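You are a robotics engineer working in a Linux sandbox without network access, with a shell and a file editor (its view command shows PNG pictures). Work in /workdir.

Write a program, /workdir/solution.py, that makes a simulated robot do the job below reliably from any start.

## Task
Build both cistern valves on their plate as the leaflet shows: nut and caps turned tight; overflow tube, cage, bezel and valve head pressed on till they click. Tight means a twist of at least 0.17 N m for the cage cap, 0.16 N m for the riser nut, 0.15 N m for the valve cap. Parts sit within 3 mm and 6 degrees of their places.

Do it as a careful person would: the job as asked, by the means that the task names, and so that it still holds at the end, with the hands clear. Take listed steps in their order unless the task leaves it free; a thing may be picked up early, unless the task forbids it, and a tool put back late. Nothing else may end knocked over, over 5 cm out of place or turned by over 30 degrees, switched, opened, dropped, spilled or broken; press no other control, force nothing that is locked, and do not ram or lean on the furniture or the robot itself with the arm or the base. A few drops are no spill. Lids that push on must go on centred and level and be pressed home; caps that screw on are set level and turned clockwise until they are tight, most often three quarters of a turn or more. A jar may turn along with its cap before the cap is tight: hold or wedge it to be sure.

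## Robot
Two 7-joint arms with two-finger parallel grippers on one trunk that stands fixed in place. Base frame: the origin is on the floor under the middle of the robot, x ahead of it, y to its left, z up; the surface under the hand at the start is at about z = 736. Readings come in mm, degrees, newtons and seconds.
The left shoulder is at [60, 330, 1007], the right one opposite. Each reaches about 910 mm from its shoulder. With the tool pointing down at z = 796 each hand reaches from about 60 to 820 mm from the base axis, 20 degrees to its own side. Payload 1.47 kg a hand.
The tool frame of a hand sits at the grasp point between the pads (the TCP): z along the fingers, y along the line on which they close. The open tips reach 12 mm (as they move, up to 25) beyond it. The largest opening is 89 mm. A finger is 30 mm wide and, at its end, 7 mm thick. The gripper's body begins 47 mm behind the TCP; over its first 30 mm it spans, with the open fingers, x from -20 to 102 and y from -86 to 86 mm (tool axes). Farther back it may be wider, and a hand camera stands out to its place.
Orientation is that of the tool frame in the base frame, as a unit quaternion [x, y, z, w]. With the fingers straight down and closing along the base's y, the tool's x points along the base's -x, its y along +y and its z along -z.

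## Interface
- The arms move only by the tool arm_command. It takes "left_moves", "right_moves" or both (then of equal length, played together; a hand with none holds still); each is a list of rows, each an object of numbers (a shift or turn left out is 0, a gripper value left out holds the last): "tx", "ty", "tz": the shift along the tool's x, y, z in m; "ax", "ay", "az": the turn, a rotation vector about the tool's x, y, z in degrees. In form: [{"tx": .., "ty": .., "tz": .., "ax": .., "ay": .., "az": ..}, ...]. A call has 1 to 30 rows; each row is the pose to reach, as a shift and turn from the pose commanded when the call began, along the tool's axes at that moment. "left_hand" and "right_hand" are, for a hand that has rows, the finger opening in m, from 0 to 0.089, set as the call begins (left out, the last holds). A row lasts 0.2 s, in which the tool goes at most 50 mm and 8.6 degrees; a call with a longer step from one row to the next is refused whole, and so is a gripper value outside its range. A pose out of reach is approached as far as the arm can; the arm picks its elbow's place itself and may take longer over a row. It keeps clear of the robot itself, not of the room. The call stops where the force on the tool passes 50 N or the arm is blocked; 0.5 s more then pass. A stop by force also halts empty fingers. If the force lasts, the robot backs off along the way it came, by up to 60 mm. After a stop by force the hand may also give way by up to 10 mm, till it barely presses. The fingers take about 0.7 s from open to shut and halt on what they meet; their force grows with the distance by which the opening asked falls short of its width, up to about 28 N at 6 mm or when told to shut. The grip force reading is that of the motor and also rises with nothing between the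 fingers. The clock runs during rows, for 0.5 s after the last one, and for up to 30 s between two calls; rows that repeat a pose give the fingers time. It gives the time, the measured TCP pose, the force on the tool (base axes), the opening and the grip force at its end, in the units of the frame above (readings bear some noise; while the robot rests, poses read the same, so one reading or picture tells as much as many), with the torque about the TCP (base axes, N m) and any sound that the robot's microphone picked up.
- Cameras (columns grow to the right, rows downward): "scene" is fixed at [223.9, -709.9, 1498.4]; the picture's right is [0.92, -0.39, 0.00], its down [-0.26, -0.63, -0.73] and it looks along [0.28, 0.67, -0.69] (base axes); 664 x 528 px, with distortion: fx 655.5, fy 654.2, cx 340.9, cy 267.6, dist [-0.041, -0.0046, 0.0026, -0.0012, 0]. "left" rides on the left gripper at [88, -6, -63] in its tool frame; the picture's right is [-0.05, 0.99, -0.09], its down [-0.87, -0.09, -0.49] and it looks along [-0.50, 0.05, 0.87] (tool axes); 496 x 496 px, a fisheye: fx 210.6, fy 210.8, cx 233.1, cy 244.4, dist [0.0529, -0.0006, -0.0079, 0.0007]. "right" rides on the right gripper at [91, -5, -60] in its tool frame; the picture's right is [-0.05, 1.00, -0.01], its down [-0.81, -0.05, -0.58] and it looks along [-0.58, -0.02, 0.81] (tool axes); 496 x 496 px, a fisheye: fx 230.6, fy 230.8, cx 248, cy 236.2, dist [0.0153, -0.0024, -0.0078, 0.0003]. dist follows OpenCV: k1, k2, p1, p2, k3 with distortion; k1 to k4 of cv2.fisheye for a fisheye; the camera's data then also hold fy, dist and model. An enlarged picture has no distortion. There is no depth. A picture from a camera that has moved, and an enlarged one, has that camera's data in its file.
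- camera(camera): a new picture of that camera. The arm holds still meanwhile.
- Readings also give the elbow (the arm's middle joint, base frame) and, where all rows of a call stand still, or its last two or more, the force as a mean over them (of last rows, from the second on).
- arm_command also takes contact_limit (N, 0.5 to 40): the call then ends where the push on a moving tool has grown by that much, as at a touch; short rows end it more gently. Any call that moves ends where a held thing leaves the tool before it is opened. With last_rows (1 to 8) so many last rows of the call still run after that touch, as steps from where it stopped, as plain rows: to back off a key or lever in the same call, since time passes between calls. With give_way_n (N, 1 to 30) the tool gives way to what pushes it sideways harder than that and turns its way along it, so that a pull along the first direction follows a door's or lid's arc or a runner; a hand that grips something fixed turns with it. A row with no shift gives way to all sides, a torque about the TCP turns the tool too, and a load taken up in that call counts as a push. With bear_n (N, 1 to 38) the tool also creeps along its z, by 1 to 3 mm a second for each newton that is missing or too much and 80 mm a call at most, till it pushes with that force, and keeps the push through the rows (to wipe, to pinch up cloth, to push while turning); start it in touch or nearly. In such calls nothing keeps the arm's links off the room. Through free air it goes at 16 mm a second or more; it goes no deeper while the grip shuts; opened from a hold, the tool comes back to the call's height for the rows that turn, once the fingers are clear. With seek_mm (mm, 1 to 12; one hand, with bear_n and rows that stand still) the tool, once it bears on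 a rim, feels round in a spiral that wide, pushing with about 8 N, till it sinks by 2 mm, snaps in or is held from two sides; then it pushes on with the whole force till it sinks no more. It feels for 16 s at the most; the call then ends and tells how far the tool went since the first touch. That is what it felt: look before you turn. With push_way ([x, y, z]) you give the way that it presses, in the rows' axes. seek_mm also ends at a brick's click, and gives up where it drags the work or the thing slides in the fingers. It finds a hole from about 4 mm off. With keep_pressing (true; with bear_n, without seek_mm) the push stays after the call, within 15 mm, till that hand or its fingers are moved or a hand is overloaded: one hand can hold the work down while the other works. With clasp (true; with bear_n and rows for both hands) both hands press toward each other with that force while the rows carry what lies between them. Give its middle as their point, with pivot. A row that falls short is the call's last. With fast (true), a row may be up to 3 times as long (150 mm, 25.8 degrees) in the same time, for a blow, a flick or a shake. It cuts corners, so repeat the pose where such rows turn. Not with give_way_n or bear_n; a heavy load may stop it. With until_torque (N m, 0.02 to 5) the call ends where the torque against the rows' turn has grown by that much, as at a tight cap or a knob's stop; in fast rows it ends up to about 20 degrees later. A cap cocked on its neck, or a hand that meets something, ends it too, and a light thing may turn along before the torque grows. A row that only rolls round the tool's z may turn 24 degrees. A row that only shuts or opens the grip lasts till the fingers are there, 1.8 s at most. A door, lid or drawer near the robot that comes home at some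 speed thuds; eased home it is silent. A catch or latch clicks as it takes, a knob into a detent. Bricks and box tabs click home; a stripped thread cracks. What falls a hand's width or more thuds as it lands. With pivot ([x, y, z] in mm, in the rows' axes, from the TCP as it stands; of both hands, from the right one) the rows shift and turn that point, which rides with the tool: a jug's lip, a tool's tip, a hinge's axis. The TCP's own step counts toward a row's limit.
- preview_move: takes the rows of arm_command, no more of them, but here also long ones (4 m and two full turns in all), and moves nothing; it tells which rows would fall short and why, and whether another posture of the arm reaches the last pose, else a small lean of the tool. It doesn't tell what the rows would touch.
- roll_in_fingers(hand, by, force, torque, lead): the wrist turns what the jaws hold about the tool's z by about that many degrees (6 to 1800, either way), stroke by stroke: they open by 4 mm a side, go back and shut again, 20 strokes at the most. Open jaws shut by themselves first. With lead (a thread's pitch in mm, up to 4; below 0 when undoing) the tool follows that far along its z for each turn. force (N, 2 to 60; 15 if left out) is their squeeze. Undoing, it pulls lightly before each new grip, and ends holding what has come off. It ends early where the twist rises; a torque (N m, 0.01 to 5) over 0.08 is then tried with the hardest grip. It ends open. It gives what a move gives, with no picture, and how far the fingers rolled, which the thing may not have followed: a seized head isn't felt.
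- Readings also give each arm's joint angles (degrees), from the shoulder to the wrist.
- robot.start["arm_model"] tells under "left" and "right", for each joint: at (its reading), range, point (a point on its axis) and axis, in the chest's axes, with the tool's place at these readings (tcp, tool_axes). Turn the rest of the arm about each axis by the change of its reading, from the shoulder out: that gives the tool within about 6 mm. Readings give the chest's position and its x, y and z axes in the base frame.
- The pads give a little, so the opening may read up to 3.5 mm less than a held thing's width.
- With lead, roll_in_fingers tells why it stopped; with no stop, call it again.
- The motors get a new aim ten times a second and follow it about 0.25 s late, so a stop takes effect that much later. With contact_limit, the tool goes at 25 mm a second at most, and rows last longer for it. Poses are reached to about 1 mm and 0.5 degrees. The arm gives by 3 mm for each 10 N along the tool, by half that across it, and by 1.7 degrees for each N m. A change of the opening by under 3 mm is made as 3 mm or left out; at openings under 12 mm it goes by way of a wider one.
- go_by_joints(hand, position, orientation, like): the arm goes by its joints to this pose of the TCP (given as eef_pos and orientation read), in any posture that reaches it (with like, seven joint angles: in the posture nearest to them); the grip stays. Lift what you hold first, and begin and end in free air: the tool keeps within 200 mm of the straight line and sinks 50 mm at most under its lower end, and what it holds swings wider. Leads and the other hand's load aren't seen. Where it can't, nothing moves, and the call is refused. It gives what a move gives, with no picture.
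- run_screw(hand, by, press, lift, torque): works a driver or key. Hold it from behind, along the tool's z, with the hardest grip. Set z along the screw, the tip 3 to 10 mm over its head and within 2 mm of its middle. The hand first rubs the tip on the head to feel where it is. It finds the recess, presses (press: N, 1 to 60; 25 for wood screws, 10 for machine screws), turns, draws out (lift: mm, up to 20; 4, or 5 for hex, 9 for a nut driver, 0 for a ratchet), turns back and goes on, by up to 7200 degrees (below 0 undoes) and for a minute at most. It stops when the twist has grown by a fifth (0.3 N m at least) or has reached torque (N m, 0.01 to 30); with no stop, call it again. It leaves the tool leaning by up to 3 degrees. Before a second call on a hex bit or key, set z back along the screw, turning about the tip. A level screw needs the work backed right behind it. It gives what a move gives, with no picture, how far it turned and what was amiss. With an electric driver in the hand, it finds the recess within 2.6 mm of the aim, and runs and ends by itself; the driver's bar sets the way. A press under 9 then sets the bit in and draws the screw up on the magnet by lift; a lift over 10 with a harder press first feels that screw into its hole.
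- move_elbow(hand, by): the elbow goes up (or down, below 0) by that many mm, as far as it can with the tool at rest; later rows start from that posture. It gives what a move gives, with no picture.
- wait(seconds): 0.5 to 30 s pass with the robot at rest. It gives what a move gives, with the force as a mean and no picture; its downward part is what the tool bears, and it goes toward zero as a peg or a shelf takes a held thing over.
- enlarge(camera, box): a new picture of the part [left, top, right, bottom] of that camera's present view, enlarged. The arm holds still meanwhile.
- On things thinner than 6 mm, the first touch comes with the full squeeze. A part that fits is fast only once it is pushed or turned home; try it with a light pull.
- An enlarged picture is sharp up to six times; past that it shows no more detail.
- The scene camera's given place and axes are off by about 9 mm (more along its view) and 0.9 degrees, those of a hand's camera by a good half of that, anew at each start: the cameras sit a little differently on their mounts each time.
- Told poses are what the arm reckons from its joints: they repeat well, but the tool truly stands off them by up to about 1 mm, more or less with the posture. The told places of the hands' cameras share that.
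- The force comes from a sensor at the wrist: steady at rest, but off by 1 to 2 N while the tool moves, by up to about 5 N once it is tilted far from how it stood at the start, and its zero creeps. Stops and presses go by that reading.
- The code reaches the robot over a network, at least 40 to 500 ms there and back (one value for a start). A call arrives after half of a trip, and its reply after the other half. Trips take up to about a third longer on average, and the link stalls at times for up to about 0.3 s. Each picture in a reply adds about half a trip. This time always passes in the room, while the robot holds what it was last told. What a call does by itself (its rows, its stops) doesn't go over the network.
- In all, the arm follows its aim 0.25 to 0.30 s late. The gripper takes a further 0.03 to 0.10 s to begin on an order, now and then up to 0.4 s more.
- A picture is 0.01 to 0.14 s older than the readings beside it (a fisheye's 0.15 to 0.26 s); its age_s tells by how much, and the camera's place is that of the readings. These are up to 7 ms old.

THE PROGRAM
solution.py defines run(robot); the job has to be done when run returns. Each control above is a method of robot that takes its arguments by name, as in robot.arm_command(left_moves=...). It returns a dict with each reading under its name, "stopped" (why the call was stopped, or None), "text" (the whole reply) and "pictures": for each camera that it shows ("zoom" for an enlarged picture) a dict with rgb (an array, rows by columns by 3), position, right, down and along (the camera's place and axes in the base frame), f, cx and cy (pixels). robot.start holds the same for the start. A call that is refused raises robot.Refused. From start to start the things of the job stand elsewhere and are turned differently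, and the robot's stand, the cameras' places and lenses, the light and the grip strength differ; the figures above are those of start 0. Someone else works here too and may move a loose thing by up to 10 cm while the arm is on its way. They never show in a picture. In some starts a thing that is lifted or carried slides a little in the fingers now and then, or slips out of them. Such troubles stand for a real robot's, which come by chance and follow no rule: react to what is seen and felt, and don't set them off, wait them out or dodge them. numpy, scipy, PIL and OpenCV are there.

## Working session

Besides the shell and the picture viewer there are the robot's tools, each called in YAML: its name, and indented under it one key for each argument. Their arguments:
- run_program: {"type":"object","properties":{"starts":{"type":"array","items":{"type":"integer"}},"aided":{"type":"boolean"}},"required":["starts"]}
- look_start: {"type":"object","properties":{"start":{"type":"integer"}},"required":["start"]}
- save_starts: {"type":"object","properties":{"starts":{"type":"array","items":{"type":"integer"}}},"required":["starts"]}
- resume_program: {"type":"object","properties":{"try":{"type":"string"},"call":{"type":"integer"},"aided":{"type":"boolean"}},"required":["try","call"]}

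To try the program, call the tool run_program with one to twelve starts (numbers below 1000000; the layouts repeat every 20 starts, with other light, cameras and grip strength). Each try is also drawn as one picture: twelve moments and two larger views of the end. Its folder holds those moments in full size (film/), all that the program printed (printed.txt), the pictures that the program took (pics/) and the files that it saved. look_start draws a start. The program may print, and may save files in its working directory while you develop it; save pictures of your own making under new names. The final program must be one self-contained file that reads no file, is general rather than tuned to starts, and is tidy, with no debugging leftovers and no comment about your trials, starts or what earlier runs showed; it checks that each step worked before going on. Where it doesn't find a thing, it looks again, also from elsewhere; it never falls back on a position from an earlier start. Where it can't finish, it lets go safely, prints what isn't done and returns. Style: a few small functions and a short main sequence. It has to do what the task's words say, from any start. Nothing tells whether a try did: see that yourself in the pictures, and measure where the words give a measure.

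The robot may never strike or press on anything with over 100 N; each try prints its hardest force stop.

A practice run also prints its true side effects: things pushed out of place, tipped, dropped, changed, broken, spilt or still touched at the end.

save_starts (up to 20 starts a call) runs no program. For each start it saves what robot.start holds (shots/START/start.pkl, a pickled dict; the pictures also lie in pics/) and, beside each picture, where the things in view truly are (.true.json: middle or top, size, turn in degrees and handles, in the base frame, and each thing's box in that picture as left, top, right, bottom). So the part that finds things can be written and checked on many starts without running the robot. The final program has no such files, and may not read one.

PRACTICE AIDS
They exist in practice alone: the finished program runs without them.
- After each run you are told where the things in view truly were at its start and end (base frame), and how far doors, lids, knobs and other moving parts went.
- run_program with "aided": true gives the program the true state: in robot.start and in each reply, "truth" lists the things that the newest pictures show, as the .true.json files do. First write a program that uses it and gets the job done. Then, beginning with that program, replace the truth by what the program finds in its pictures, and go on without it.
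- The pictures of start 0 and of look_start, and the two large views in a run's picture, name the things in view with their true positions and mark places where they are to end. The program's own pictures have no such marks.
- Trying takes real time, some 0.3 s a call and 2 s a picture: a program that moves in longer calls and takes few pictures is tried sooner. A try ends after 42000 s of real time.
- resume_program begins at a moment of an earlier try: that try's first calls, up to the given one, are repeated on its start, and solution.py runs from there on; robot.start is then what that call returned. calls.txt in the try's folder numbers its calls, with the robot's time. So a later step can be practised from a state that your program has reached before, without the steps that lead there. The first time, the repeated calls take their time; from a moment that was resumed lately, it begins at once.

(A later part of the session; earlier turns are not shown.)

```bash
cd /workdir && cat src/5_work.py src/6_hands.py
```

```text
# ---------------------------------------------------------------- getting about

LOOKOUTS = [(420, 140), (680, 140), (680, 440), (400, 440)]


def travel(arm, bench, goal, stay_high=False):
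    """Goes up, across above everything on the table, and down to the goal."""
    points = bench.obstacles()
    tallest = max([body.skin[:, 2].max() for body in bench.loose.values()], default=bench.level)
    tree = cKDTree(points)

    def is_free(hand):
        load = arm.held.moved(hand.at, hand.axes).skin if arm.held else hand.at[None]
        return min(hand.lowest - tallest, load[:, 2].min() - tallest, hand.gap(points), tree.query(load)[0].min()) > 14

    for height in max(arm.hand.at[2], goal.at[2]) + np.arange(0, 300, 12):
        corners = [hand.moved((height - hand.at[2]) * UP) for hand in (arm.hand, goal)]
        if all(is_free(hand) for hand in arm.between(*corners, np.linspace(0, 1, 25))):
            if arm.follow(arm.path(*corners), None if arm.held else goal.width):
                raise Trouble(f"the {arm.name} arm was stopped on its way")
            arm.untwist(bench.level + 380)
            return arm.go(corners[1] if stay_high else goal)
    raise Trouble(f"no free way for the {arm.name} arm")


def make_way(arms, worker, bench):
    """Takes every arm but the working one out to its side."""
    for arm in arms:
        rest = Hand(np.array([420, 550 * arm.side, bench.level + 260]), pointing_down(30 * arm.side), OPEN)
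        if arm is not worker and norm(arm.hand.at - rest.at) > 20:
            travel(arm, bench, rest)


def overview(arm, bench, x, y):
    axes = pointing_down(0, 22)
    travel(arm, bench, Hand(np.array([x, y, bench.level + 430]) - axes @ arm.eye, axes, OPEN))
    return arm.overview(bench.level)


# ---------------------------------------------------------------- getting ready

def find_seat(arm, bench):
    """The flush valve's seat, roughly."""
    for x, y in LOOKOUTS:
        view = overview(arm, bench, x, y * arm.side)
        places = grid(np.arange(-100, 301, 100) + x, np.arange(-250, 251, 100) + y * arm.side, [bench.level + PLATE_HEIGHT])
        score, seat = max((search(Body("seat", place, UP, scale), [view], around(50, 0, 2))
                           for place in places for scale in (0.96, 1.02, 1.08)), key=first)
        if score > 0.52:
            return seat
    raise Trouble("the plate was not found")


def calibrate(arm, bench, outlet):
    """Views the seat's dark outlet from several poses, to learn how the camera sits and the kit's size."""
    arm.mount[:] = 0
    rows, sides = [], []
    roll = -1 if arm.attitude(arm.hand)[2] < 0 else 1
    for angle, *offset in ((80, 0, 0, 380), (80, 90, 60, 230), (80, -20, -70, 230), (0, 40, 0, 230),
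                           (-80, -20, 70, 230), (-80, 90, -60, 230), (-80, 120, 0, 380)):
        axes = pointing_down(bearing(outlet.foot - arm.shoulder) + roll * angle)
        arm.go(Hand(outlet.foot + axes @ (np.array(offset) * [1, 1, -1] - arm.eye), axes, OPEN))
        view = arm.look(outlet, 25)
        ray = frame(outlet.foot - view.eye, view.axes[:, 0])
        seen = search(outlet, [view], around(20, 0, 1.5))[1]
        match, seen = fit(search(seen, [view], around(3, 5) * [1, 1, 5] @ ray.T)[1], [view], (20, 20, 20))
        if match > 0.5:
            way, weigh = seen.foot - view.eye, (ray * [1, 1, 0.3]).T
            rows.append(weigh @ np.c_[view.axes, np.radians(np.cross(view.axes.T, way)).T, way, -np.eye(3, 2)])
            sides.append(weigh @ (outlet.foot - seen.foot))
    if len(rows) < 5:
        raise Trouble(f"the {arm.name} camera does not show the seat clearly")
    rows, sides = np.vstack(rows), np.concatenate(sides)
    found = least_squares(lambda x: rows @ x - sides, np.zeros(9), loss="cauchy", f_scale=0.7, x_scale="jac").x
    arm.mount[:] = found[:6]
    return replace(outlet, foot=outlet.foot + np.r_[found[7:], 0], scale=outlet.scale * (1 + found[6]))


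def find_inlet(arm, outlet):
    guess = Body("inlet", outlet.foot + 126 * outlet.scale * heading(-90), UP, outlet.scale)
    view = arm.look(guess, 70)
    match, inlet = fit(search(guess, [view], around(70, 0, 2))[1], [view], (3, 3, 0))
    if match < 0.3:
        raise Trouble("the inlet was not found")
    arm.white = view.tint(np.linspace(inlet.foot, outlet.foot, 30)[10:16])
    return inlet


def feel_plate(arm, seat, inlet):
    """Touches the plate between the two valves; gives how much higher it is than it looked."""
    place = 0.55 * inlet.foot + 0.45 * seat.foot + fingertip(0) * UP
    hand = Hand(place, pointing_down(bearing(seat.foot - inlet.foot)), 0)
    arm.go(hand.back(170), width=0)
    arm.go(hand.back(30))
    if not arm.feel(hand.back(-25), 3, 2):
        raise Trouble("the plate was not felt")
    arm.press(3)
    rise = arm.hand.at[2] - place[2]
    arm.go(hand.back(170))
    return rise


def get_ready(arms, bench):
    """Finds the plate, calibrates both cameras on it and looks the whole table over."""
    make_way(arms, arms[0], bench)
    outlet = replace(find_seat(arms[0], bench), name="outlet")
    views = []
    for arm in sorted(arms, key=lambda arm: norm(arm.shoulder - outlet.foot)):
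        make_way(arms, arm, bench)
        outlet = calibrate(arm, bench, outlet)
        inlet = find_inlet(arm, outlet)
        if not views:
            rise = feel_plate(arm, outlet, inlet)
            arm.mount[:3] -= rise * arm.sight[2]
            outlet, inlet = outlet.moved(rise * UP), inlet.moved(rise * UP)
        bench.fitted = {"outlet": outlet, "seat": replace(outlet, name="seat"), "inlet": inlet}
        bench.level, bench.scale = outlet.foot[2] - PLATE_HEIGHT * outlet.scale, outlet.scale
        views += [overview(arm, bench, x, y * arm.side) for x, y in LOOKOUTS]
    bench.take_stock(views, [step.name for step in LEAFLET])


def look_for(arms, bench, name, near):
    """Looks the table over for a part that isn't where it was, beginning near its last place."""
    bench.loose.pop(name, None)
    places = [(arm, x, y * arm.side) for arm in arms for x, y in LOOKOUTS]
    views = []
    for arm, x, y in sorted(places, key=lambda place: norm(near[:2] - place[1:] - [60, 0])):
        make_way(arms, arm, bench)
        views.append(overview(arm, bench, x, y))
        if len(views) % 2 == 0:
            bench.take_stock(views, [name])
        if name in bench.loose:
            return
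    raise Trouble(f"the {name} is nowhere to be seen")


# ---------------------------------------------------------------- choosing poses

def effort(arm, hand, points):
    """How awkward a pose is, for the arm's limits and for nearby things; infinite if it won't do."""
    slack, roll = min(arm.slack(hand), arm.slack(hand.moved(40 * UP)), arm.leeway(hand)), arm.attitude(hand)[2]
    if slack < 2 or abs(roll) > 145 or arm.bend(hand) < 20:
        return np.inf
    gap = min(hand.gap(points), hand.back(25).gap(points))
    return 120 / gap + 40 / slack + (roll / 90) ** 2 if gap > 0.5 else np.inf


def carried(hand, body, goal, angle=0):
    """Where the hand is once the body in it is at the goal, turned by the angle about the vertical."""
    rotation = turn(angle * UP) @ turn(swing(body.axis, goal.axis))
    return hand.moved(goal.middle - rotation @ body.middle, rotation)


def best_carry(arm, hand, body, goal, points):
    """The least awkward way to have the body at the goal: (effort, hand)."""
    hands = [carried(hand, body, goal, angle) for angle in range(0, 360, 15)]
    return min(((effort(arm, hand.opened(10), points), hand) for hand in hands), key=first)


def grip_on(body, depth, angle, lean=0):
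    """The hand with its fingers on the body and their tips that far below its top."""
    axes = frame(body.axis, UP + [0.01, 0, 0]) @ pointing_down(angle, lean)
    width = 2 * body.scale * body.shape.radius_between((body.height - depth) / body.scale, np.inf)
    return Hand(body.top - depth * body.axis, axes, width).back(fingertip(width))


def grips(body, hold, floor):
    """Ways to take a part: (cost, the fingers' lean against its axis, the hand with its fingers on it)."""
    if body.upright:
        depth, bite, leans, sides = hold * body.scale, 0, (0, 10, 20, 30, 38, -15, -25), (0, -7, 7)
    else:
        depth, bite, leans, sides = 0.31 * body.height, 10, (-45, -37, -55, -75, -90, -105, -120, 75, 90, 105, 120, 135), (0,)
    for angle, lean, side in itertools.product(range(0, 360, 10), leans, sides):
        hand = grip_on(body, depth, angle, lean)
        hand = hand.moved(hand.axes @ [-side, 0, bite])
        if hand.axes[2, 2] < -0.5:
            short = max(0, floor - hand.lowest) / -hand.axes[2, 2]
            if short < (depth - 3 if body.upright else bite):
                yield short + 2 * abs(side), lean, hand.back(short)


def choose_grip(arms, bench, step):
    """The arm and the open hand's pose that get the part to its place with the fewest changes of grip."""
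    body, home = bench.loose[step.name], bench.home(step)
    points = bench.obstacles(step.name)
    points = points[norm(points - body.middle) < 350]
    options = []
    for arm in arms:
        reaches = arm.slack(Hand(home.foot + (entry(bench, home) + body.height) * UP, pointing_down(0), 0)) > 12
        for cost, lean, hand in grips(body, step.hold, bench.level + 2):
            if body.upright:
                cost += 0 if reaches and lean == 0 else 80 + abs(lean)
            else:
                cost += 10 * hand.axes[2, 2] + 30 * abs(hand.axes[2, 1]) + (80 if abs(lean) > 55 else 0)
            options += [(cost + extra + effort(arm, hand.opened(room), points), arm, hand, room)
                        for room, extra in ((14, 0), (7, 10))]
    cost, *choice = min(options, key=first)
    if cost == np.inf:
        raise Trouble(f"no way to take the {step.name}")
    return choice


def entry(bench, home):
    """How far above its home a part is clear of everything on its valve."""
    return max(other.top[2] for other in bench.stack(home)) - home.foot[2]


# ---------------------------------------------------------------- handling

def measure(arm, bench, body, hover, reach, shift, tilt, others=()):
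    """Finds a body from straight above and from the hover pose, where the arm then is: (match, body)."""
    travel(arm, bench, hover.moved((body.middle - hover.at - hover.axes @ arm.eye) * FLAT), stay_high=True)
    above = arm.look(body)
    travel(arm, bench, hover)
    near = arm.look(body)
    match, body = locate(body, [above, near], around(reach), shift, tilt, others)
    if body.upright:
        body = fit(body, [above], (1, 1, 0), tilt / 2, others)[1]
    still, body = fit(body, [near], (1, 0.1, 0.2), tilt / 4, others)
    return min(match, 2 * still), body


def pick(arm, bench, body, hand, room):
    hover = hand.opened(room).back(25 + (body.top[2] - hand.lowest if body.upright else 35))
    match, seen = measure(arm, bench, body, hover, 8, *leeway(body))
    if match < 0.35:
        raise Trouble(f"the {body.name} is not where it was")
    hand = carried(hand, body, seen)
    arm.go(hand.back(12))
    arm.feel(hand, 4, 3)
    arm.grip(hand.width - RUBBER.get(body.name, hand.width))
    if abs(arm.hand.width - hand.width + 0.8 * RUBBER.get(body.name, 1)) > 3:
        raise Trouble(f"the fingers missed the {body.name}")
    arm.holds(seen)
    flat = max(0, 1 - (arm.hand.width + 0.7) / hand.width) * (body.name in RUBBER)
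    arm.held = replace(arm.held, foot=arm.held.foot * [1, 0, 1], axis=unit(arm.held.axis * [1, 0, 1]), squash=(0, flat, 0))
    del bench.loose[body.name]
    arm.go(arm.aim.moved(30 * UP))
    check_load(arm)


def check_load(arm):
    """Measures how the part sits in the fingers."""
    view = arm.look(arm.load)
    view.riders = [arm.hand]
    match, seen = locate(arm.load, [view], around(0, 10, 0.5), (1, 0.3, 0.15), 1)
    if match < 0.35:
        raise Trouble(f"the {seen.name} is no longer in the fingers")
    arm.holds(seen)


def release(arm, rise):
    body, arm.held = replace(arm.load, squash=(0, 0, 0)), None
    arm.grip(arm.hand.width + 9 + RUBBER.get(body.name, 0))
    arm.go(arm.aim.back(rise))
    return body


def choose_spot(arm, bench, helper):
    """The hand's pose that leaves its part on the table where the helper can take it, upright if the grip allows."""
    body, points = arm.load, bench.obstacles()
    tree = cKDTree(points[:, :2])
    far = sum(np.maximum(0, abs(norm((bench.spots - a.shoulder) * FLAT) - 520) - 90) for a in (arm, helper))
    spots = bench.spots[np.argsort(far - np.minimum(tree.query(bench.spots[:, :2])[0], 110) + 0.05 * norm(bench.spots - body.middle))]
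    best = np.inf, None
    for count, spot in enumerate(spots[:400]):
        if arm.held.axis[2] < -0.5:
            goal = replace(body, foot=spot, axis=UP)
            cost, hand = best_carry(arm, arm.hand, body, goal, points)
            ways = [(cost, hand, goal, [grip_on(goal, 10, angle) for angle in range(0, 360, 60)])]
        else:
            goals = [lying(body.name, body.scale, angle).moved(spot) for angle in range(0, 360, 30)]
            hands = [arm.hand.moved(-body.middle).moved(goal.middle, turn((bearing(goal.axis) - bearing(body.axis)) * UP)) for goal in goals]
            ways = [(effort(arm, hand.opened(10), points), hand, goal, [grip_on(goal, 0.31 * goal.height, 0, -45)])
                    for goal, hand in zip(goals, hands)]
        for cost, hand, goal, next_grips in ways:
            room = tree.query(goal.skin[:, :2])[0].min()
            if cost < np.inf and room > 8:
                cost += 200 / room + min(effort(helper, grip.opened(14), points) for grip in next_grips)
                best = min(best, (cost, hand), key=first)
        if best[0] < 8 + count / 2:
            return best[1]
    raise Trouble(f"no room to set the {body.name} down")


def set_down(arm, bench, helper):
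    hand = choose_spot(arm, bench, helper)
    travel(arm, bench, hand.moved(8 * UP))
    if not arm.feel(hand.moved(-8 * UP), 3, 1):
        raise Trouble(f"the {body.name} did not meet the table")
    body = release(arm, 75)
    bench.loose[body.name] = replace(body, foot=body.foot * FLAT + bench.level * UP, axis=UP) if body.upright else body


def fetch(arms, bench, step):
    """Gets the part into the fingers of an arm that can fit it, upright and taken from above."""
    for _ in range(4):
        arm, hand, room = choose_grip(arms, bench, step)
        make_way(arms, arm, bench)
        pick(arm, bench, bench.loose[step.name], hand, room)
        home = bench.home(step)
        if arm.held.axis[2] < -0.99 and approach(arm, bench, home)[0] < np.inf:
            return arm
        set_down(arm, bench, min(arms, key=lambda arm: norm(arm.shoulder - home.foot)))
    raise Trouble(f"the {step.name} could not be brought to its valve")


def approach(arm, bench, home):
    """The hand's pose with the part at home, by a way that the arm can go: (effort, hand)."""
    cost, hand = best_carry(arm, arm.hand, arm.load, home, bench.obstacles(*[body.name for body in bench.stack(home)]))
    return cost if arm.slack(hand.moved((entry(bench, home) + 20) * UP)) > 0 else np.inf, hand
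```

```bash
cd /workdir && cat src/7_fit.py dev/hooks.py dev/m_a.py build.sh dev/log.sh dev/sub.py; cat dev/m_x.py
```

```text
# ---------------------------------------------------------------- fitting

def lower(arm, hand, end, *careful):
    """Feels down to a height above the hand's pose, slowest near the careful heights; tells if it touched."""
    heights = [arm.aim.at[2] - hand.at[2]]
    while heights[-1] > end:
        heights.append(max(end, heights[-1] - (1 if any(-3 < heights[-1] - z < 8 for z in careful) else 3)))
    return arm.follow([hand.moved(z * UP) for z in heights], contact_limit=3)


def lowest_way(bench, body, hand, wanted):
    """How near the hand can come to the wanted height above its pose without meeting the body's valve."""
    stack = np.vstack([other.skin for other in bench.stack(body)])
    return next((z for z in np.arange(wanted, 100, 0.5) if hand.moved(z * UP).gap(stack) > 0.5), 100)


def put_on(arm, bench, step):
    """Centres the held part over its post and pushes it down as far as the hand can go."""
    home, post = bench.home(step), bench.fitted[step.post]
    rise = entry(bench, home)
    hover = approach(arm, bench, home)[1].moved((rise + 20) * UP)
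    match, seen = measure(arm, bench, post, hover, 4, (2, 2, 0.7), 0.4 * (post.height > 80), bench.stack(post))
    if match < 0.3:
        raise Trouble(f"the {post.name} is not in its place")
    bench.recentre(seen)
    check_load(arm)
    home = bench.home(step)
    hand = carried(arm.hand, arm.load, home)
    low = lowest_way(bench, home, hand, -4)
    arm.go(hand.moved((rise + 2) * UP))
    if step.name == "cone washer":  # it only slides down the inlet when it is round again
        arm.grip(2 * home.radius - 1)
        lower(arm, hand, rise - 4, rise)
    else:
        caught = np.inf
        while lower(arm, hand, low, rise, post.top[2] - home.foot[2], step.rest):
            height = arm.hand.at[2] - hand.at[2]
            if not step.rest + 2.5 < height < caught - 2:
                arm.press(min(step.push, 28), hand.at[2] + low)
                break
            caught = height
            arm.seek()
    print(' put_on',arm.load.foot-home.foot,'low',low,'rise %.1f'%rise)
    release(arm, 30 + step.hold)


def inspect(arm, bench, step):
    """Where on its valve the part now sits."""
    home, post = bench.home(step), bench.fitted[step.post]
    home = home.moved((home.middle - post.top)[2] * post.axis * FLAT)
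    rise = entry(bench, home) + 2
    view = arm.look(home.moved(rise / 2 * UP), 6 + rise / 3)
    match, seen = locate(home, [view], np.outer(np.arange(-3, rise, 0.5), post.axis), (1, 0.3, 3), 2, bench.stack(home))
    print(' after %.2f col %.1f'%(match,view.off_colour(seen, bench.stack(home))),seen.foot-home.foot,'level %.1f'%((seen.foot[2]-bench.level)/bench.scale-10))
    if match < 0.35 or view.off_colour(seen, bench.stack(home)) > 6:
        raise Trouble(f"the {step.name} is not on its valve")
    return replace(home, foot=home.foot * FLAT + seen.foot * UP)


def push_on_top(arm, bench, step, body):
    """Presses a part down with the fingertips on its rim."""
    rim = body.scale * body.shape.corner[body.shape.corner[:, 1] == body.shape.height, 0].min()
    width, points = 2 * rim + (-3 if step.clicks else 2.5), bench.obstacles(*[b.name for b in bench.stack(body)])
    hands = [Hand(body.top, pointing_down(angle), width).back(fingertip(width)) for angle in range(0, 360, 15)]
    hand = min(hands, key=lambda hand: effort(arm, hand, points))
    low = lowest_way(bench, body, hand, bench.home(step).foot[2] - body.foot[2] - 4)
    travel(arm, bench, hand.moved(10 * UP))
    if lower(arm, hand, low, 0, low + 4):
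        arm.press(step.push + 4, hand.at[2] + low)
    arm.go(hand.moved((40 + entry(bench, body) - body.height) * UP))
    arm.grip(2 * body.radius + 10)


def strokes(arms, bench, body):
    """The longest easy clockwise stroke on a cap or nut: (arm, the hand's first pose, degrees)."""
    points, options = bench.obstacles(body.name), []
    points = points[norm(points - body.middle) < 350]
    for arm, lean in itertools.product(arms, (0, 30, 35, 40)):
        hands = [grip_on(body, body.height - 3 - lean / 6, angle, lean) for angle in range(360, 0, -10)]
        costs = np.array(2 * [effort(arm, hand.opened(10), points) for hand in hands])
        options += [(costs[i:i + n + 1].max() / 2 + 600 / n + lean / 2, arm, hands[i], 10 * n)
                    for i in range(36) for n in range(3, 19)]
    cost, *choice = min(options, key=first)
    if cost == np.inf:
        raise Trouble(f"no way to turn the {body.name}")
    return choice


def twist(arm, centre):
    """The torque on the hand about the vertical through the centre."""
    return (arm.moment + np.cross(arm.hand.at - centre, arm.force) / 1000)[2]


def turned(hand, centre, angle):
    """The hand's pose after a clockwise turn down the thread whose axis goes through the centre."""
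    return hand.moved(-centre).moved(centre - PITCH * angle / 360 * UP, turn(-angle * UP))


def wind(arm, centre, stroke, torque):
    """Grips and turns through a stroke; gives how far it got, and whether the twist passed the torque.

    The hand shifts with any side force, which could lever the valve out of its snap fit.
    """
    rest, idle, done = arm.strain, twist(arm, centre), 0
    arm.clasp()
    if arm.hand.width < 32:
        raise Trouble("the fingers missed what they should turn")
    centre, slow = (centre - arm.aim.at) @ arm.aim.axes, False
    while done < stroke and twist(arm, arm.aim.at + arm.aim.axes @ centre) - idle < torque:
        hand = arm.aim.moved(0.1 * (arm.strain - rest) * FLAT)
        angles = [2] if slow else steps(0, min(24, stroke - done))
        slow |= arm.follow([turned(hand, hand.at + hand.axes @ centre, angle) for angle in angles], until_torque=0.15 + slow)
        done += wrap(bearing(hand.axes[:, 1]) - bearing(arm.aim.axes[:, 1])) + 1e-3
        print(' %.0f:%.2f(%.0f)'%(done,twist(arm, arm.aim.at + arm.aim.axes @ centre) - idle,norm((arm.strain-rest)[:2])),end='')
    print()
    return done, done < stroke


def screw(arms, bench, step, body):
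    """Turns a cap or nut down, stroke by stroke, until it is tight; gives the arm that did it."""
    home = bench.home(step)
    arm, last, stroke = strokes(arms, bench, home)
    print(' strokes',arm.name,arm.attitude(last),stroke)
    make_way(arms, arm, bench)
    start, was_tight = last.opened(10).moved(body.foot - home.foot), False
    travel(arm, bench, start.moved(20 * UP))
    arm.feel(start, 3, 4)
    for _ in range(2600 // stroke + 2):
        done, tight = wind(arm, home.foot, stroke, 1.8 * step.torque)
        arm.grip(start.width)
        if tight and was_tight:
            arm.go(arm.aim.moved(40 * UP))
            return arm
        was_tight = tight
        start = start.moved(-min(PITCH * done / 360, start.at[2] - last.at[2]) * UP)
        arm.follow([turned(start, home.foot, angle) for angle in steps(done, 0)] + [start])
    raise Trouble(f"the {step.name} does not get tight")


def steps(a, b):
    return np.linspace(a, b, int(abs(b - a) / 8.2) + 2)[1:]

# ======================= dev hooks
import pickle, time, traceback, io, sys
np.set_printoptions(precision=2,suppress=True,linewidth=200)
class Spy:
    def __init__(s,robot,n=0): s.r=robot; s.start=robot.start; s.Refused=robot.Refused; s.n=n; s.clock=0; s.loud=s.quiet=False
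    def __getattr__(s,name):
        f=getattr(s.r,name)
        def call(**kw):
            r=f(**kw); s.n+=1; s.clock=r.get('clock',s.clock); s.last=r
            if name=='go_by_joints': print('  #%d untwist'%s.n,kw['hand'],r[kw['hand']+'_joint angles'],r['stopped'])
            if 'out of reach' in r.get('text',''): print('  #%d'%s.n,[l[:5]+l[57:] for l in r['text'].split('\n') if 'out of reach' in l],r['left_joint angles' if 'left_moves' in kw else 'right_joint angles'])
            if name in('arm_command','roll_in_fingers','wait') and (r['stopped'] or r.get('heard') or not s.quiet and not any(f.name in('screw','release') for f in traceback.extract_stack())):
                a=kw.get('hand') or ('left' if 'left_moves' in kw else 'right' if 'right_moves' in kw else s.a); s.a=a
                o={k:(round(v,4) if isinstance(v,float) else v) for k,v in kw.items() if not k.endswith('_moves') and k not in('pivot','push_way')}
                extra={k:v for k,v in r.items() if not k.startswith(('left','right','chest','stopped')) and k not in('text','pictures','clock','truth')}
                if extra or s.loud or (o and (len(o)>1 or 'contact_limit' in o or len(kw.get(a+'_moves',[]))<3 or not list(o)[0].endswith('_hand'))) or r['stopped'] or 'sound' in r['text']:
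                    extra={k:v for k,v in r.items() if not k.startswith(('left','right','chest')) and k not in('text','pictures','clock','truth') and not k.startswith('stopped')}
                    print(f'  #{s.n} {s.clock:.0f}s',name[:4],a[0],o,len(kw.get(a+'_moves',[])),r[a+'_eef_pos'],'F',r[a+'_force'],'M',r[a+'_moment'],'w',r[a+'_grip_width'],r[a+'_grip_force'],(r['stopped'] or '')[:75],extra or '')
            return r
        return call
REC=[]; CLS={c.__name__:c for c in (Body,Hand,View,Bench,Step)}
class Pk(pickle.Pickler):
    def persistent_id(s,o): return o.__name__ if isinstance(o,type) and o.__name__ in CLS else None
class Unpk(pickle.Unpickler):
    def persistent_load(s,n): return CLS[n]
def dump(o,f):
    with open(f,'wb') as h: Pk(h).dump(o)
def undump(f): return Unpk(open(f,'rb')).load()
def bs(b): return f'{b.name} {b.foot} ax{np.degrees(b.axis[:2]) if b.upright else b.axis} s{b.scale:.3f}'
def wrapf(owner,name,after):
    g=owner if isinstance(owner,dict) else None
    f=g[name] if g else getattr(owner,name)
    def w(*a,**k):
        r=f(*a,**k); after(r,*a,**k); return r
    if g: g[name]=w
    else: setattr(owner,name,w)
def _enl(v,arm,*a):
    v.n=arm.robot.n; REC.append(('view',v.n,replace(v,image=cv2.imencode('.png',arm.robot.last['pictures']['zoom']['rgb'])[1]),arm.name))
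def _ov(v,arm,level): v.n=-arm.robot.n; REC.append(('mosaic',v.n,level))
def _fit(r,body,views,*a,**k):
    if all(v.n>0 for v in views):
        REC.append(('fit',[v.n for v in views],body,r,a,k))
        if sys._getframe(2).f_code.co_name!='locate': print('  fit',[v.n for v in views],f'{r[0]:.2f}',bs(r[1]))
def _stock(r,bench,views,*a,**k):
    REC.append(('stock',[v.n for v in views],dict(bench.__dict__,loose=dict(bench.loose),fitted=dict(bench.fitted))))
    print('stock',len(bench.loose),'level %.1f scale %.3f'%(bench.level,bench.scale),'; '.join(f'{b.name} {b.middle.round()}' for b in bench.loose.values()))
def hook():
    G=globals()
    wrapf(Arm,'enlarge',_enl); wrapf(Arm,'overview',_ov); wrapf(G,'fit',_fit); wrapf(Bench,'take_stock',_stock)
    _p=Arm.press
    def press(arm,*a):
        z=[]; f=arm.follow
        def fo(*a,**k):
            r=f(*a,**k); z.append('%.1f:%.0f(%.0f)%s'%(arm.hand.at[2],arm.force[2],norm(arm.force[:2]),arm.reply.get('heard',''))); return r
        arm.follow=fo; p=arm.hand.at
        try: return _p(arm,*a)
        finally: del arm.follow; print('  press #%d'%arm.robot.n,np.array(a),' '.join(z),'drift',(arm.hand.at-p)[:2])
    Arm.press=press
    wrapf(G,'locate',lambda r,b,vs,*a:(REC.append(('locate',[v.n for v in vs],b,r,a)),print('  fit loc',[v.n for v in vs],'%.2f'%r[0],bs(r[1]),r[1].foot-b.foot)))
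    wrapf(G,'calibrate',lambda r,arm,*a:print('cal',arm.name,arm.mount,bs(r)))
    wrapf(G,'least_squares',lambda r,*a,**k:print('  resid',r.fun.reshape(-1,3).T))
    wrapf(G,'inspect',lambda r,arm,bench,step:tru(arm.robot,bench,step.name))
    wrapf(G,'choose_spot',lambda r,arm,*a:print(' spot',r.at,arm.attitude(r)))
    wrapf(G,'feel_plate',lambda r,*a:print('rise',r))
    wrapf(G,'choose_grip',lambda r,arms,*a:print(' grip',r[0].name,r[1].at,r[0].attitude(r[1]),'w %.1f'%r[1].width,r[2]))
    wrapf(G,'check_load',lambda r,arm,*a:print('  held',arm.held.foot,np.degrees(arm.held.axis[:2]),'q',arm.reply[arm.name+'_joint angles']))
def save(robot,arms,bench,tag):
    dump((robot.n,[{k:v for k,v in a.__dict__.items() if k not in('robot','reply')} for a in arms],bench),f'state{robot.n}.pkl')
    print(f'== {tag} at call {robot.n}, {robot.clock:.0f}s',flush=True)
def begin(robot,state=None):
    hook(); robot=Spy(robot)
    if state is None:
        arms,bench=[Arm(robot,'left'),Arm(robot,'right')],Bench(); get_ready(arms,bench)
    else:
        robot.n,ds,bench=undump(state); arms=[]
        r=robot.start if 'left_eef_pos' in robot.start and 'right_eef_pos' in robot.start else None
        if r is None: robot.a='left'; r=robot.wait(seconds=.5)
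        for d in ds:
            a=Arm.__new__(Arm); a.__dict__.update(d); a.robot=robot; a.clicks=0; a.read(r); arms.append(a)
    return robot,arms,bench

def tru(robot,bench,name):
    for x in robot.last.get('truth') or []:
        if x['name']==name: print(' TRUE',name,x['centre'],'yaw',x.get('yaw'),'tilt',x.get('tilt'),'levels',(np.array(x['foot_top_z'])-bench.level)/bench.scale-10)
STATE='/workdir/runs/027_start1/state671.pkl'; TMAX=.28; N=19
def run(robot):
    try:
        robot,arms,bench=begin(robot,STATE)
        for step in LEAFLET[:N]:
            if step.name in bench.fitted: continue
            if step.name not in bench.loose and step.torque:
                inspect(screw(arms,bench,step,bench.home(step).moved(step.rest*UP)),bench,step); bench.fitted[step.name]=bench.home(step); continue
            save(robot,arms,bench,step.name)
            try: arm=fetch(arms,bench,step)
            except Trouble as t:
                print(t); look_for(arms,bench,step.name,bench.loose[step.name].middle); arm=fetch(arms,bench,step)
            n=arm.clicks
            put_on(arm,bench,step)
            b=inspect(arm,bench,step)
            if step.clicks and arm.clicks==n: push_on_top(arm,bench,step,b); inspect(arm,bench,step)
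            if step.torque: save(robot,arms,bench,'screw'); inspect(screw(arms,bench,step,b),bench,step)
            bench.fitted[step.name]=bench.home(step)
        save(robot,arms,bench,'end')
    except Exception:
        print(robot.last['text']); traceback.print_exc(file=sys.stdout)
    finally: dump(REC,'rec.pkl'); print(' '*4000)
#!/bin/bash
# build.sh [dev main file]
cd /workdir; cat src/[0-9]_*.py > solution.py
if [ -n "$1" ]; then cat dev/hooks.py "$@" >> solution.py; fi
python -c "import runpy; runpy.run_path('/workdir/solution.py')" && wc -l solution.py
#!/bin/bash
# log.sh RUN PATTERN [n] [exclude] : print the log from the first line that matches
f=$(ls -d /workdir/runs/$1 | head -1)/printed.txt
sed -n "/$2/,\$p" $f | grep -v '^ *$' | grep -v '^right[_ ]\|^chest\|^left[_ ]\|^clock\|\^\^\|~~~\|^Traceback\|^    [a-z]' | grep -v "${4:-XXXX}" | sed 's/ (\(left\|right\) hand): the force on the tool changed by as much a.*//; s/stopped in row/stop/; s/contact_limit/cl/; s/ s[01]\.[0-9]*$//; s/  */ /g; s/ q \[.*//; s/\[ /[/g; s/File "solution.py", //' | head -${3:-60} | cut -c1-260
def sub(f,a,b):
    import glob
    f=glob.glob(f'/workdir/src/{f}*')[0] if not '/' in f else '/workdir/'+f
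    s=open(f).read(); assert s.count(a)==1,(f,a,s.count(a)); open(f,'w').write(s.replace(a,b))
def run(robot):
    try:
        robot,arms,bench=begin(robot,'/workdir/runs/027_start1/state671.pkl')
        step=LEAFLET[13]; home=bench.home(step); body=home.moved(4*UP)
        arm, start, stroke = strokes(arms, bench, home)
        robot.quiet=True
        start = start.moved(body.foot - home.foot).opened(10)
        def reseat():
            arm.grip(60); arm.go(arm.aim.moved(50*UP))
            cage=bench.fitted['valve cage']; pts=bench.obstacles('valve cage')
            h=min((grip_on(cage,60,a,55) for a in range(0,360,10)),key=lambda h:effort(arm,h.opened(14),pts)).back(-12)
            travel(arm,bench,h.opened(14).back(50)); arm.feel(h,4,4); arm.follow([arm.aim]*3,0,give_way_n=1)
            arm.press(34,h.at[2]-6); arm.grip(64); arm.go(h.back(50)); travel(arm,bench,start.moved(20*UP))
        travel(arm,bench,start.moved(20*UP))
        for name,gain,opt,up in (('give',0,dict(give_way_n=1),0),('g.25',.25,{},0),('both',.15,dict(give_way_n=1),0),('shallow',.25,{},7),('shallow give',0,dict(give_way_n=1),7)):
            arm.go(start.moved(up*UP))
            match, seen = fit(body, [arm.look(body)], (1.5, 1, 1), 0, bench.stack(body)); O=[]
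            for _ in range(5):
                across = arm.hand.axes[:, 1]
                off = (seen.middle - arm.hand.at) @ across; O.append(off)
                if abs(off) < 0.25: break
                arm.follow([arm.aim.moved(off * across)])
            rest=arm.strain; arm.grip(0); print('grip',np.array(O),(seen.middle - arm.hand.at) @ arm.hand.axes,(arm.strain-rest)@arm.hand.axes); L=[]; t=robot.clock
            for sg in (1,-1,1,-1):
              for k in range(6 if sg>0 else 5):
                if arm.clicks<0: break
                h=arm.aim.moved(gain*(arm.strain-rest)*FLAT)
                arm.follow([turned(h, h.at, sg*a) for a in (8,16,24)],until_torque=.15,**opt)
                if opt: arm.aim=arm.hand
                L.append(norm((arm.strain-rest)[:2]))
            print(name,np.round(L).astype(int),'rms %.1f'%np.sqrt(np.mean(np.square(L))),arm.attitude(arm.hand),arm.hand.at-start.at,robot.clock-t)
            arm.grip(start.width)
            if arm.clicks<0: reseat()
        save(robot,arms,bench,'end')
    except Exception:
        print(robot.last['text']); traceback.print_exc(file=sys.stdout)
    finally: dump(REC,'rec.pkl'); print(' '*4000)
```

```bash
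cd /workdir && ls; ls runs | tail -8; ls runs/031_start1 runs/031_start1/film; cat dev/rec.py dev/prof.py dev/off0.py truth.py
```

```text
build.sh
dev
mont.py
pics
runs
shots
solution.py
src
start0
truth.py
026_start1
027_start1
028_start1
029_start1
030_start1
031_start1
032_start1
033_start1
runs/031_start1:
calls.txt
film
film.png
pics
printed.txt
rec.pkl
solution.py
state732.pkl

runs/031_start1/film:
00_1142s.png
01_1142s.png
02_1142s.png
03_1206s.png
04_1206s.png
05_1206s.png
06_1206s.png
07_1206s.png
08_1206s.png
09_1268s.png
10_1268s.png
11_1268s.png
# usage: python dev/rec.py RUN first last [size] [cols]
exec(open('/workdir/dev/off0.py').read())
exec(open('/workdir/dev/hooks.py').read())
def load(run):
    R=undump(glob.glob(f'/workdir/runs/{run}/rec.pkl')[0]); V={}
    for r in R:
        if r[0]=='view': V[r[1]]=r
    def view(n):
        v=V[n][2]; w=replace(v,image=cv2.GaussianBlur(cv2.imdecode(v.image,1).astype('f'),(0,0),.8),directions=None); w.n=n; w.arm=V[n][3]; return w
    return R,view
if __name__=='__main__' and len(sys.argv)>3:
    R,view=load(sys.argv[1]); a,b=int(sys.argv[2]),int(sys.argv[3]); size=int(sys.argv[4]) if len(sys.argv)>4 else 300
    best={}
    for r in R:
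        if r[0]=='fit':
            for n in r[1]:
                k=(n,r[2].name)
                if a<=n<=b and (k not in best or r[3][0]>best[k][3][0]+.04): best[k]=r
    ims=[show(view(n),[r[3][1]],size=size,others=(r[4][2] if len(r[4])>2 else ()),text=f'{n} {nm} {r[3][0]:.2f}') for (n,nm),r in sorted(best.items())]
    cv2.imwrite('/tmp/r.png',tile(ims,int(sys.argv[5]) if len(sys.argv)>5 else 4))
# refine a shape from recorded close-ups: python dev/prof.py NAME RUN[,RUN..] [first last]
import sys; ARGS=sys.argv[1:]; sys.argv=sys.argv[:1]
exec(open('/workdir/dev/rec.py').read())
import re
def sections(name):
    got=[]
    class S:
        def __init__(s,*a): s.a=a
    g={'Shape':S}; src=open('/workdir/src/1_parts.py').read()
    exec(src[src.index('def ring('):src.index('TINTS')],g)
    return [[list(c) for c in sec] for sec in g['SHAPES'][name].a]
def groups(name,runs,a=0,b=1e9,least=.33):
    G=[]
    for run in runs:
        R,view=load(run)
        for r in R:
            if r[0]=='locate' and r[2].name==name and a<=r[1][0]<=b and r[3][0]>least and not norm(np.array(r[2].squash)):
                G.append([r[3][1],[view(n) for n in r[1]],r[4][3] if len(r[4])>3 else ()])
    return G
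def refine(name,G,secs=None,rounds=8):
    secs=secs or sections(name)
    keys=sorted({(k,c[k]) for s in secs for c in s for k in range(len(c)) if c[k]!=0})
    x0=np.array([v for k,v in keys],float); x=x0.copy()
    def build(x): 
        d=dict(zip(keys,x)); return [[tuple(round(float(d.get((k,v),0)),4) for k,v in enumerate(c)) for c in s] for s in secs]
    for it in range(rounds):
        sh=SHAPES[name]=Shape(*build(x))
        D=np.array([(Shape(*build(x+.05*e)).corner-sh.corner)/.05 for e in np.eye(len(x))])
        DS=np.array([(Shape(*build(x+.05*e)).side-sh.side)/.05 for e in np.eye(len(x))])
        n=len(x); A=np.zeros((n+6*len(G),)*2); B=np.zeros(len(A)); pri=np.array([4 if k==2 else .3 for k,v in keys]); A[:n,:n]=np.diag(pri); B[:n]=pri*(x0-x); ms=[]
        span=max(.5,2-.3*it)
        for gi,g in enumerate(G):
            body,V,oth=g; J=slice(n+6*gi,n+6*gi+6); A[J,J]+=np.eye(6)*.5; m=t=0
            for v in V:
                v.riders=[r for r in v.riders if getattr(r,'name','')!=name]
                P,T,w=v.outline(body,oth,96)
                if not len(P): continue
                ac,off,cl=v.edges(P,T,span); m+=w@(cl*np.exp(-(off/.5)**2)); t+=w.sum()
                z=(P-body.foot)@body.axis; rad=P-body.foot-z[:,None]*body.axis; q=np.c_[norm(rad),z]/body.scale
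                s=np.clip(((q[:,None]-sh.corner)*sh.side).sum(2)/(sh.side**2).sum(1),0,1); i=norm(q[:,None]-sh.corner-s[...,None]*sh.side).argmin(1); s=s[np.arange(len(i)),i]
                d=D[:,i]+s[:,None]*DS[:,i]
                S=np.zeros((len(P),len(A))); S[:,:n]=body.scale*(d[...,0]*(unit(rad)*ac).sum(1)+d[...,1]*(ac@body.axis)).T
                S[:,J]=np.c_[ac,np.radians(np.cross(P-body.middle,ac))]
                w=2*np.maximum(w,.5)*cl/(1+(3*off/span)**2)**2
                A+=S.T*w@S; B+=S.T@(w*off)
            ms.append(m/max(t,1))
        for k in (0,1):
            i=max((i for i in range(n) if keys[i][0]==k and (k,keys[i][1]) in ANCH),key=lambda i:keys[i][1],default=None)
            if i is not None: A[i,i]+=1e5; B[i]+=1e5*(x0[i]-x[i])
        st=np.linalg.solve(A,B); x=x+st[:n]
        for gi,g in enumerate(G):
            s=st[n+6*gi:][:6]; b=g[0]; ax=turn(s[3:])@b.axis; g[0]=replace(b,foot=b.middle+s[:3]-ax*b.height/2,axis=ax)
        if it in(0,rounds-1): print(np.array(ms))
    sd=np.sqrt(np.diag(np.linalg.inv(A)))[:n]
    print(name,' '.join(f'{"rzc"[k]}{v}>{a:.2f}'+('?' if s>.25 else '') for (k,v),a,s in zip(keys,x,sd)))
    SHAPES[name]=Shape(*build(x))
if ARGS:
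    for name in ARGS[0].split(','):
        ANCH=[(0,25.0 if name=='valve cage' else SHAPES[name].radius)]
        G=groups(name,ARGS[1].split(','),*map(int,ARGS[2:]))
        refine(name,G)
    cv2.imwrite('/tmp/r.png',tile([show(v,[g[0]],g[0].middle,norm(g[0].skin-g[0].middle).max()*1.1,330,g[2],str(v.n)) for g in G for v in g[1]][:12],4))
# offline: load the old survey data as Views
import sys,glob,pickle; sys.path.insert(0,'/workdir')
for f in sorted(glob.glob('/workdir/src/[0-9]_*.py')): exec(compile(open(f).read(),f,'exec'))
from truth import truth
import time
def old_views(s,level=740):
    o=pickle.load(open(glob.glob(f'/workdir/runs/0[01][09]_start{s}/survey.pkl')[0],'rb'))
    for d in o[:-1]:
        h=Hand(d['tp'],d['tR'],88.)
        yield mosaic([View(cv2.GaussianBlur(p['rgb'].astype('f'),(0,0),.8),np.array(p['position']),camera_axes(p),p['f'],np.array([p['cx'],p['cy']])-.5,h) for p in d['tiles']],level)
def old_case(s):
    z,sc,res=pickle.load(open('/workdir/dev/oldcal.pkl','rb'))[s]
    V=list(old_views(s))
    for i,v in enumerate(V):
        x=res[i//4]; v.eye=v.eye+x[:3]; v.axes=turn(x[3:])@v.axes; v.hand=v.hand.moved(x[:3])
    return z,sc,V
sys.path.insert(0,'/workdir/dev'); from view import tile
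import warnings; warnings.simplefilter('ignore')
np.set_printoptions(precision=2,suppress=True,linewidth=200)
def show(v,bodies,at=None,rad=None,size=300,others=(),text=''):
    """crop of the view with outlines"""
    if at is None: c=np.array(v.image.shape[1::-1])/2-.5; h=c.max()
    else: c=v.project(at); h=rad*v.focal/((at-v.eye)@v.axes[:,2])
    k=size/2/h; M=np.array([[k,0,size/2-k*c[0]],[0,k,size/2-k*c[1]]])
    im=cv2.warpAffine(np.nan_to_num(v.image),M,(size,size),flags=cv2.INTER_CUBIC)
    im=np.ascontiguousarray((255*(np.clip(im,0,255)/255)**.7).astype('u1')[...,::-1])
    for b in bodies:
        P,T,w=v.outline(b,others,32)
        for u,r in zip(v.project(P)@M[:,:2].T+M[:,2],w): cv2.circle(im,tuple((u*16).astype(int)),10,(0,255,0) if r==1 else (255,0,255),-1,cv2.LINE_AA,4)
    cv2.putText(im,text,(2,12),0,.42,(0,0,0),3); cv2.putText(im,text,(2,12),0,.42,(255,255,255),1)
    return im
import json
def truth(s):
    d={}
    for c in ['scene','left','right']:
        for t in json.load(open(f'/workdir/shots/{s}/pics/000_{c}.true.json'))['things']:
            d[t['name']]=t
    return d
```

View /workdir/start0/pics/000_scene.png

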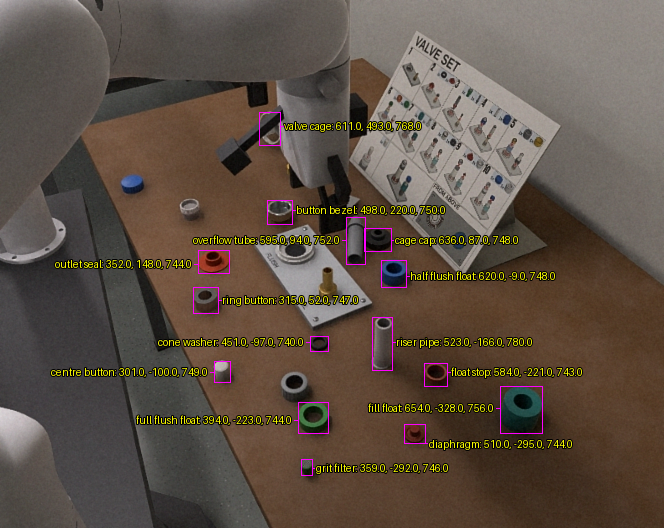

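```bash
cd /workdir && dev/log.sh 033_start1 . 50; python dev/rec.py 033_start1 0 2000 300 5
```

```text
 fit [675] 0.85 cage cap [514.2 19.35 859.49] ax[0. -0.]
grip [-0.3 -0.3 -0.3 1.13 -0.18] [1.29 0.34 14.91] [0.07 0.58 -0.2 ]
 #692 1170s arm_ l {'until_torque': 0.15, 'give_way_n': 1} 3 [513.3, 19.5, 886.3] F [-0.1, -0.8, -0.5] M [0.12, 0.01, 0.04] w 49.9 27.6 {'heard': 'pop'}
give [0 2 3 1 1 1 1 1 1 2 1 1] rms 1.6 [0. 0. 46.34] [-0.46 1.27 0.01] 15.5
 #698 untwist left [34.1, -5.0, -0.4, 98.8, 0.1, 86.1, -0.2] None
 #709 1200s arm_ l {} 1 [507.4, 26.3, 812.9] F [-0.8, 5.4, 24.3] M [-0.2, -0.3, 0.37] w 49.9 27.6 {'heard': 'snap'}
 press #710 [34. 806.65] 813.2:3(3) 813.1:7(2) 813.1:11(3) 813.0:14(4) 813.0:19(6) 812.9:20(4) 812.9:24(5)snap 812.8:-1(3) drift [0.4 0.3]
 #715 untwist left [35.5, -5.0, -0.8, 98.7, -0.2, 86.3, 0.0] None
 fit [719] 0.84 cage cap [514.03 19.41 859.31] ax[0. -0.]
grip [-0.26 -0.26 -0.26 0.39 0.37] [0.57 -0.02 15.19] [0.26 0.04 -0.5 ]
g.25 [1 3 1 4 2 1 1 2 1 3 3 2 3 2 2 3 2 0 1 2 2 2] rms 2.1 [0.58 -0.05 46.5 ] [-0.16 0.57 -0.19] 29.200000000000045
 fit [750] 0.39 cage cap [514.18 19.14 859.98] ax[0. -0.]
grip [-0.43 -0.3 -0.3 0.78 -0.1 ] [0.68 0.26 14.92] [1.38 -3.14 -1.01]
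both [1 1 1 0 2 1 0 1 1 1 1 0 2 0 1 1 1 1 3 1 1 1] rms 1.1 [-0.71 0.16 46.38] [-0.46 0.87 -0.09] 28.5
 fit [780] 0.26 cage cap [513.82 18.81 860.22] ax[-0. 0.]
grip [0.34 0.29 0.29 -1.02 0.2 ] [-0.26 0.2 21.88] [0.02 -0.09 -0.1 ]
shallow [1 0 1 1 1 1 1 0 0 2 1 0 0 2 1 0 0 1 0 0 1 0] rms 0.9 [-0.11 -0.01 46.59] [-0.06 0.97 7.31] 28.5
 fit [810] 0.28 cage cap [513.91 18.94 860.27] ax[-0. 0.]
grip [-0.58 0.3 0.27 0.27 -0.71] [0.59 0.35 21.73] [0.12 0.2 0. ]
shallow give [0 0 0 1 0 1 1 1 1 1 1 1 0 0 0 0 2 2 0 1 1 2] rms 0.8 [-0.26 0.32 46.5 ] [-0.36 0.87 7.41] 28.5
== end at call 839, 1373s
```

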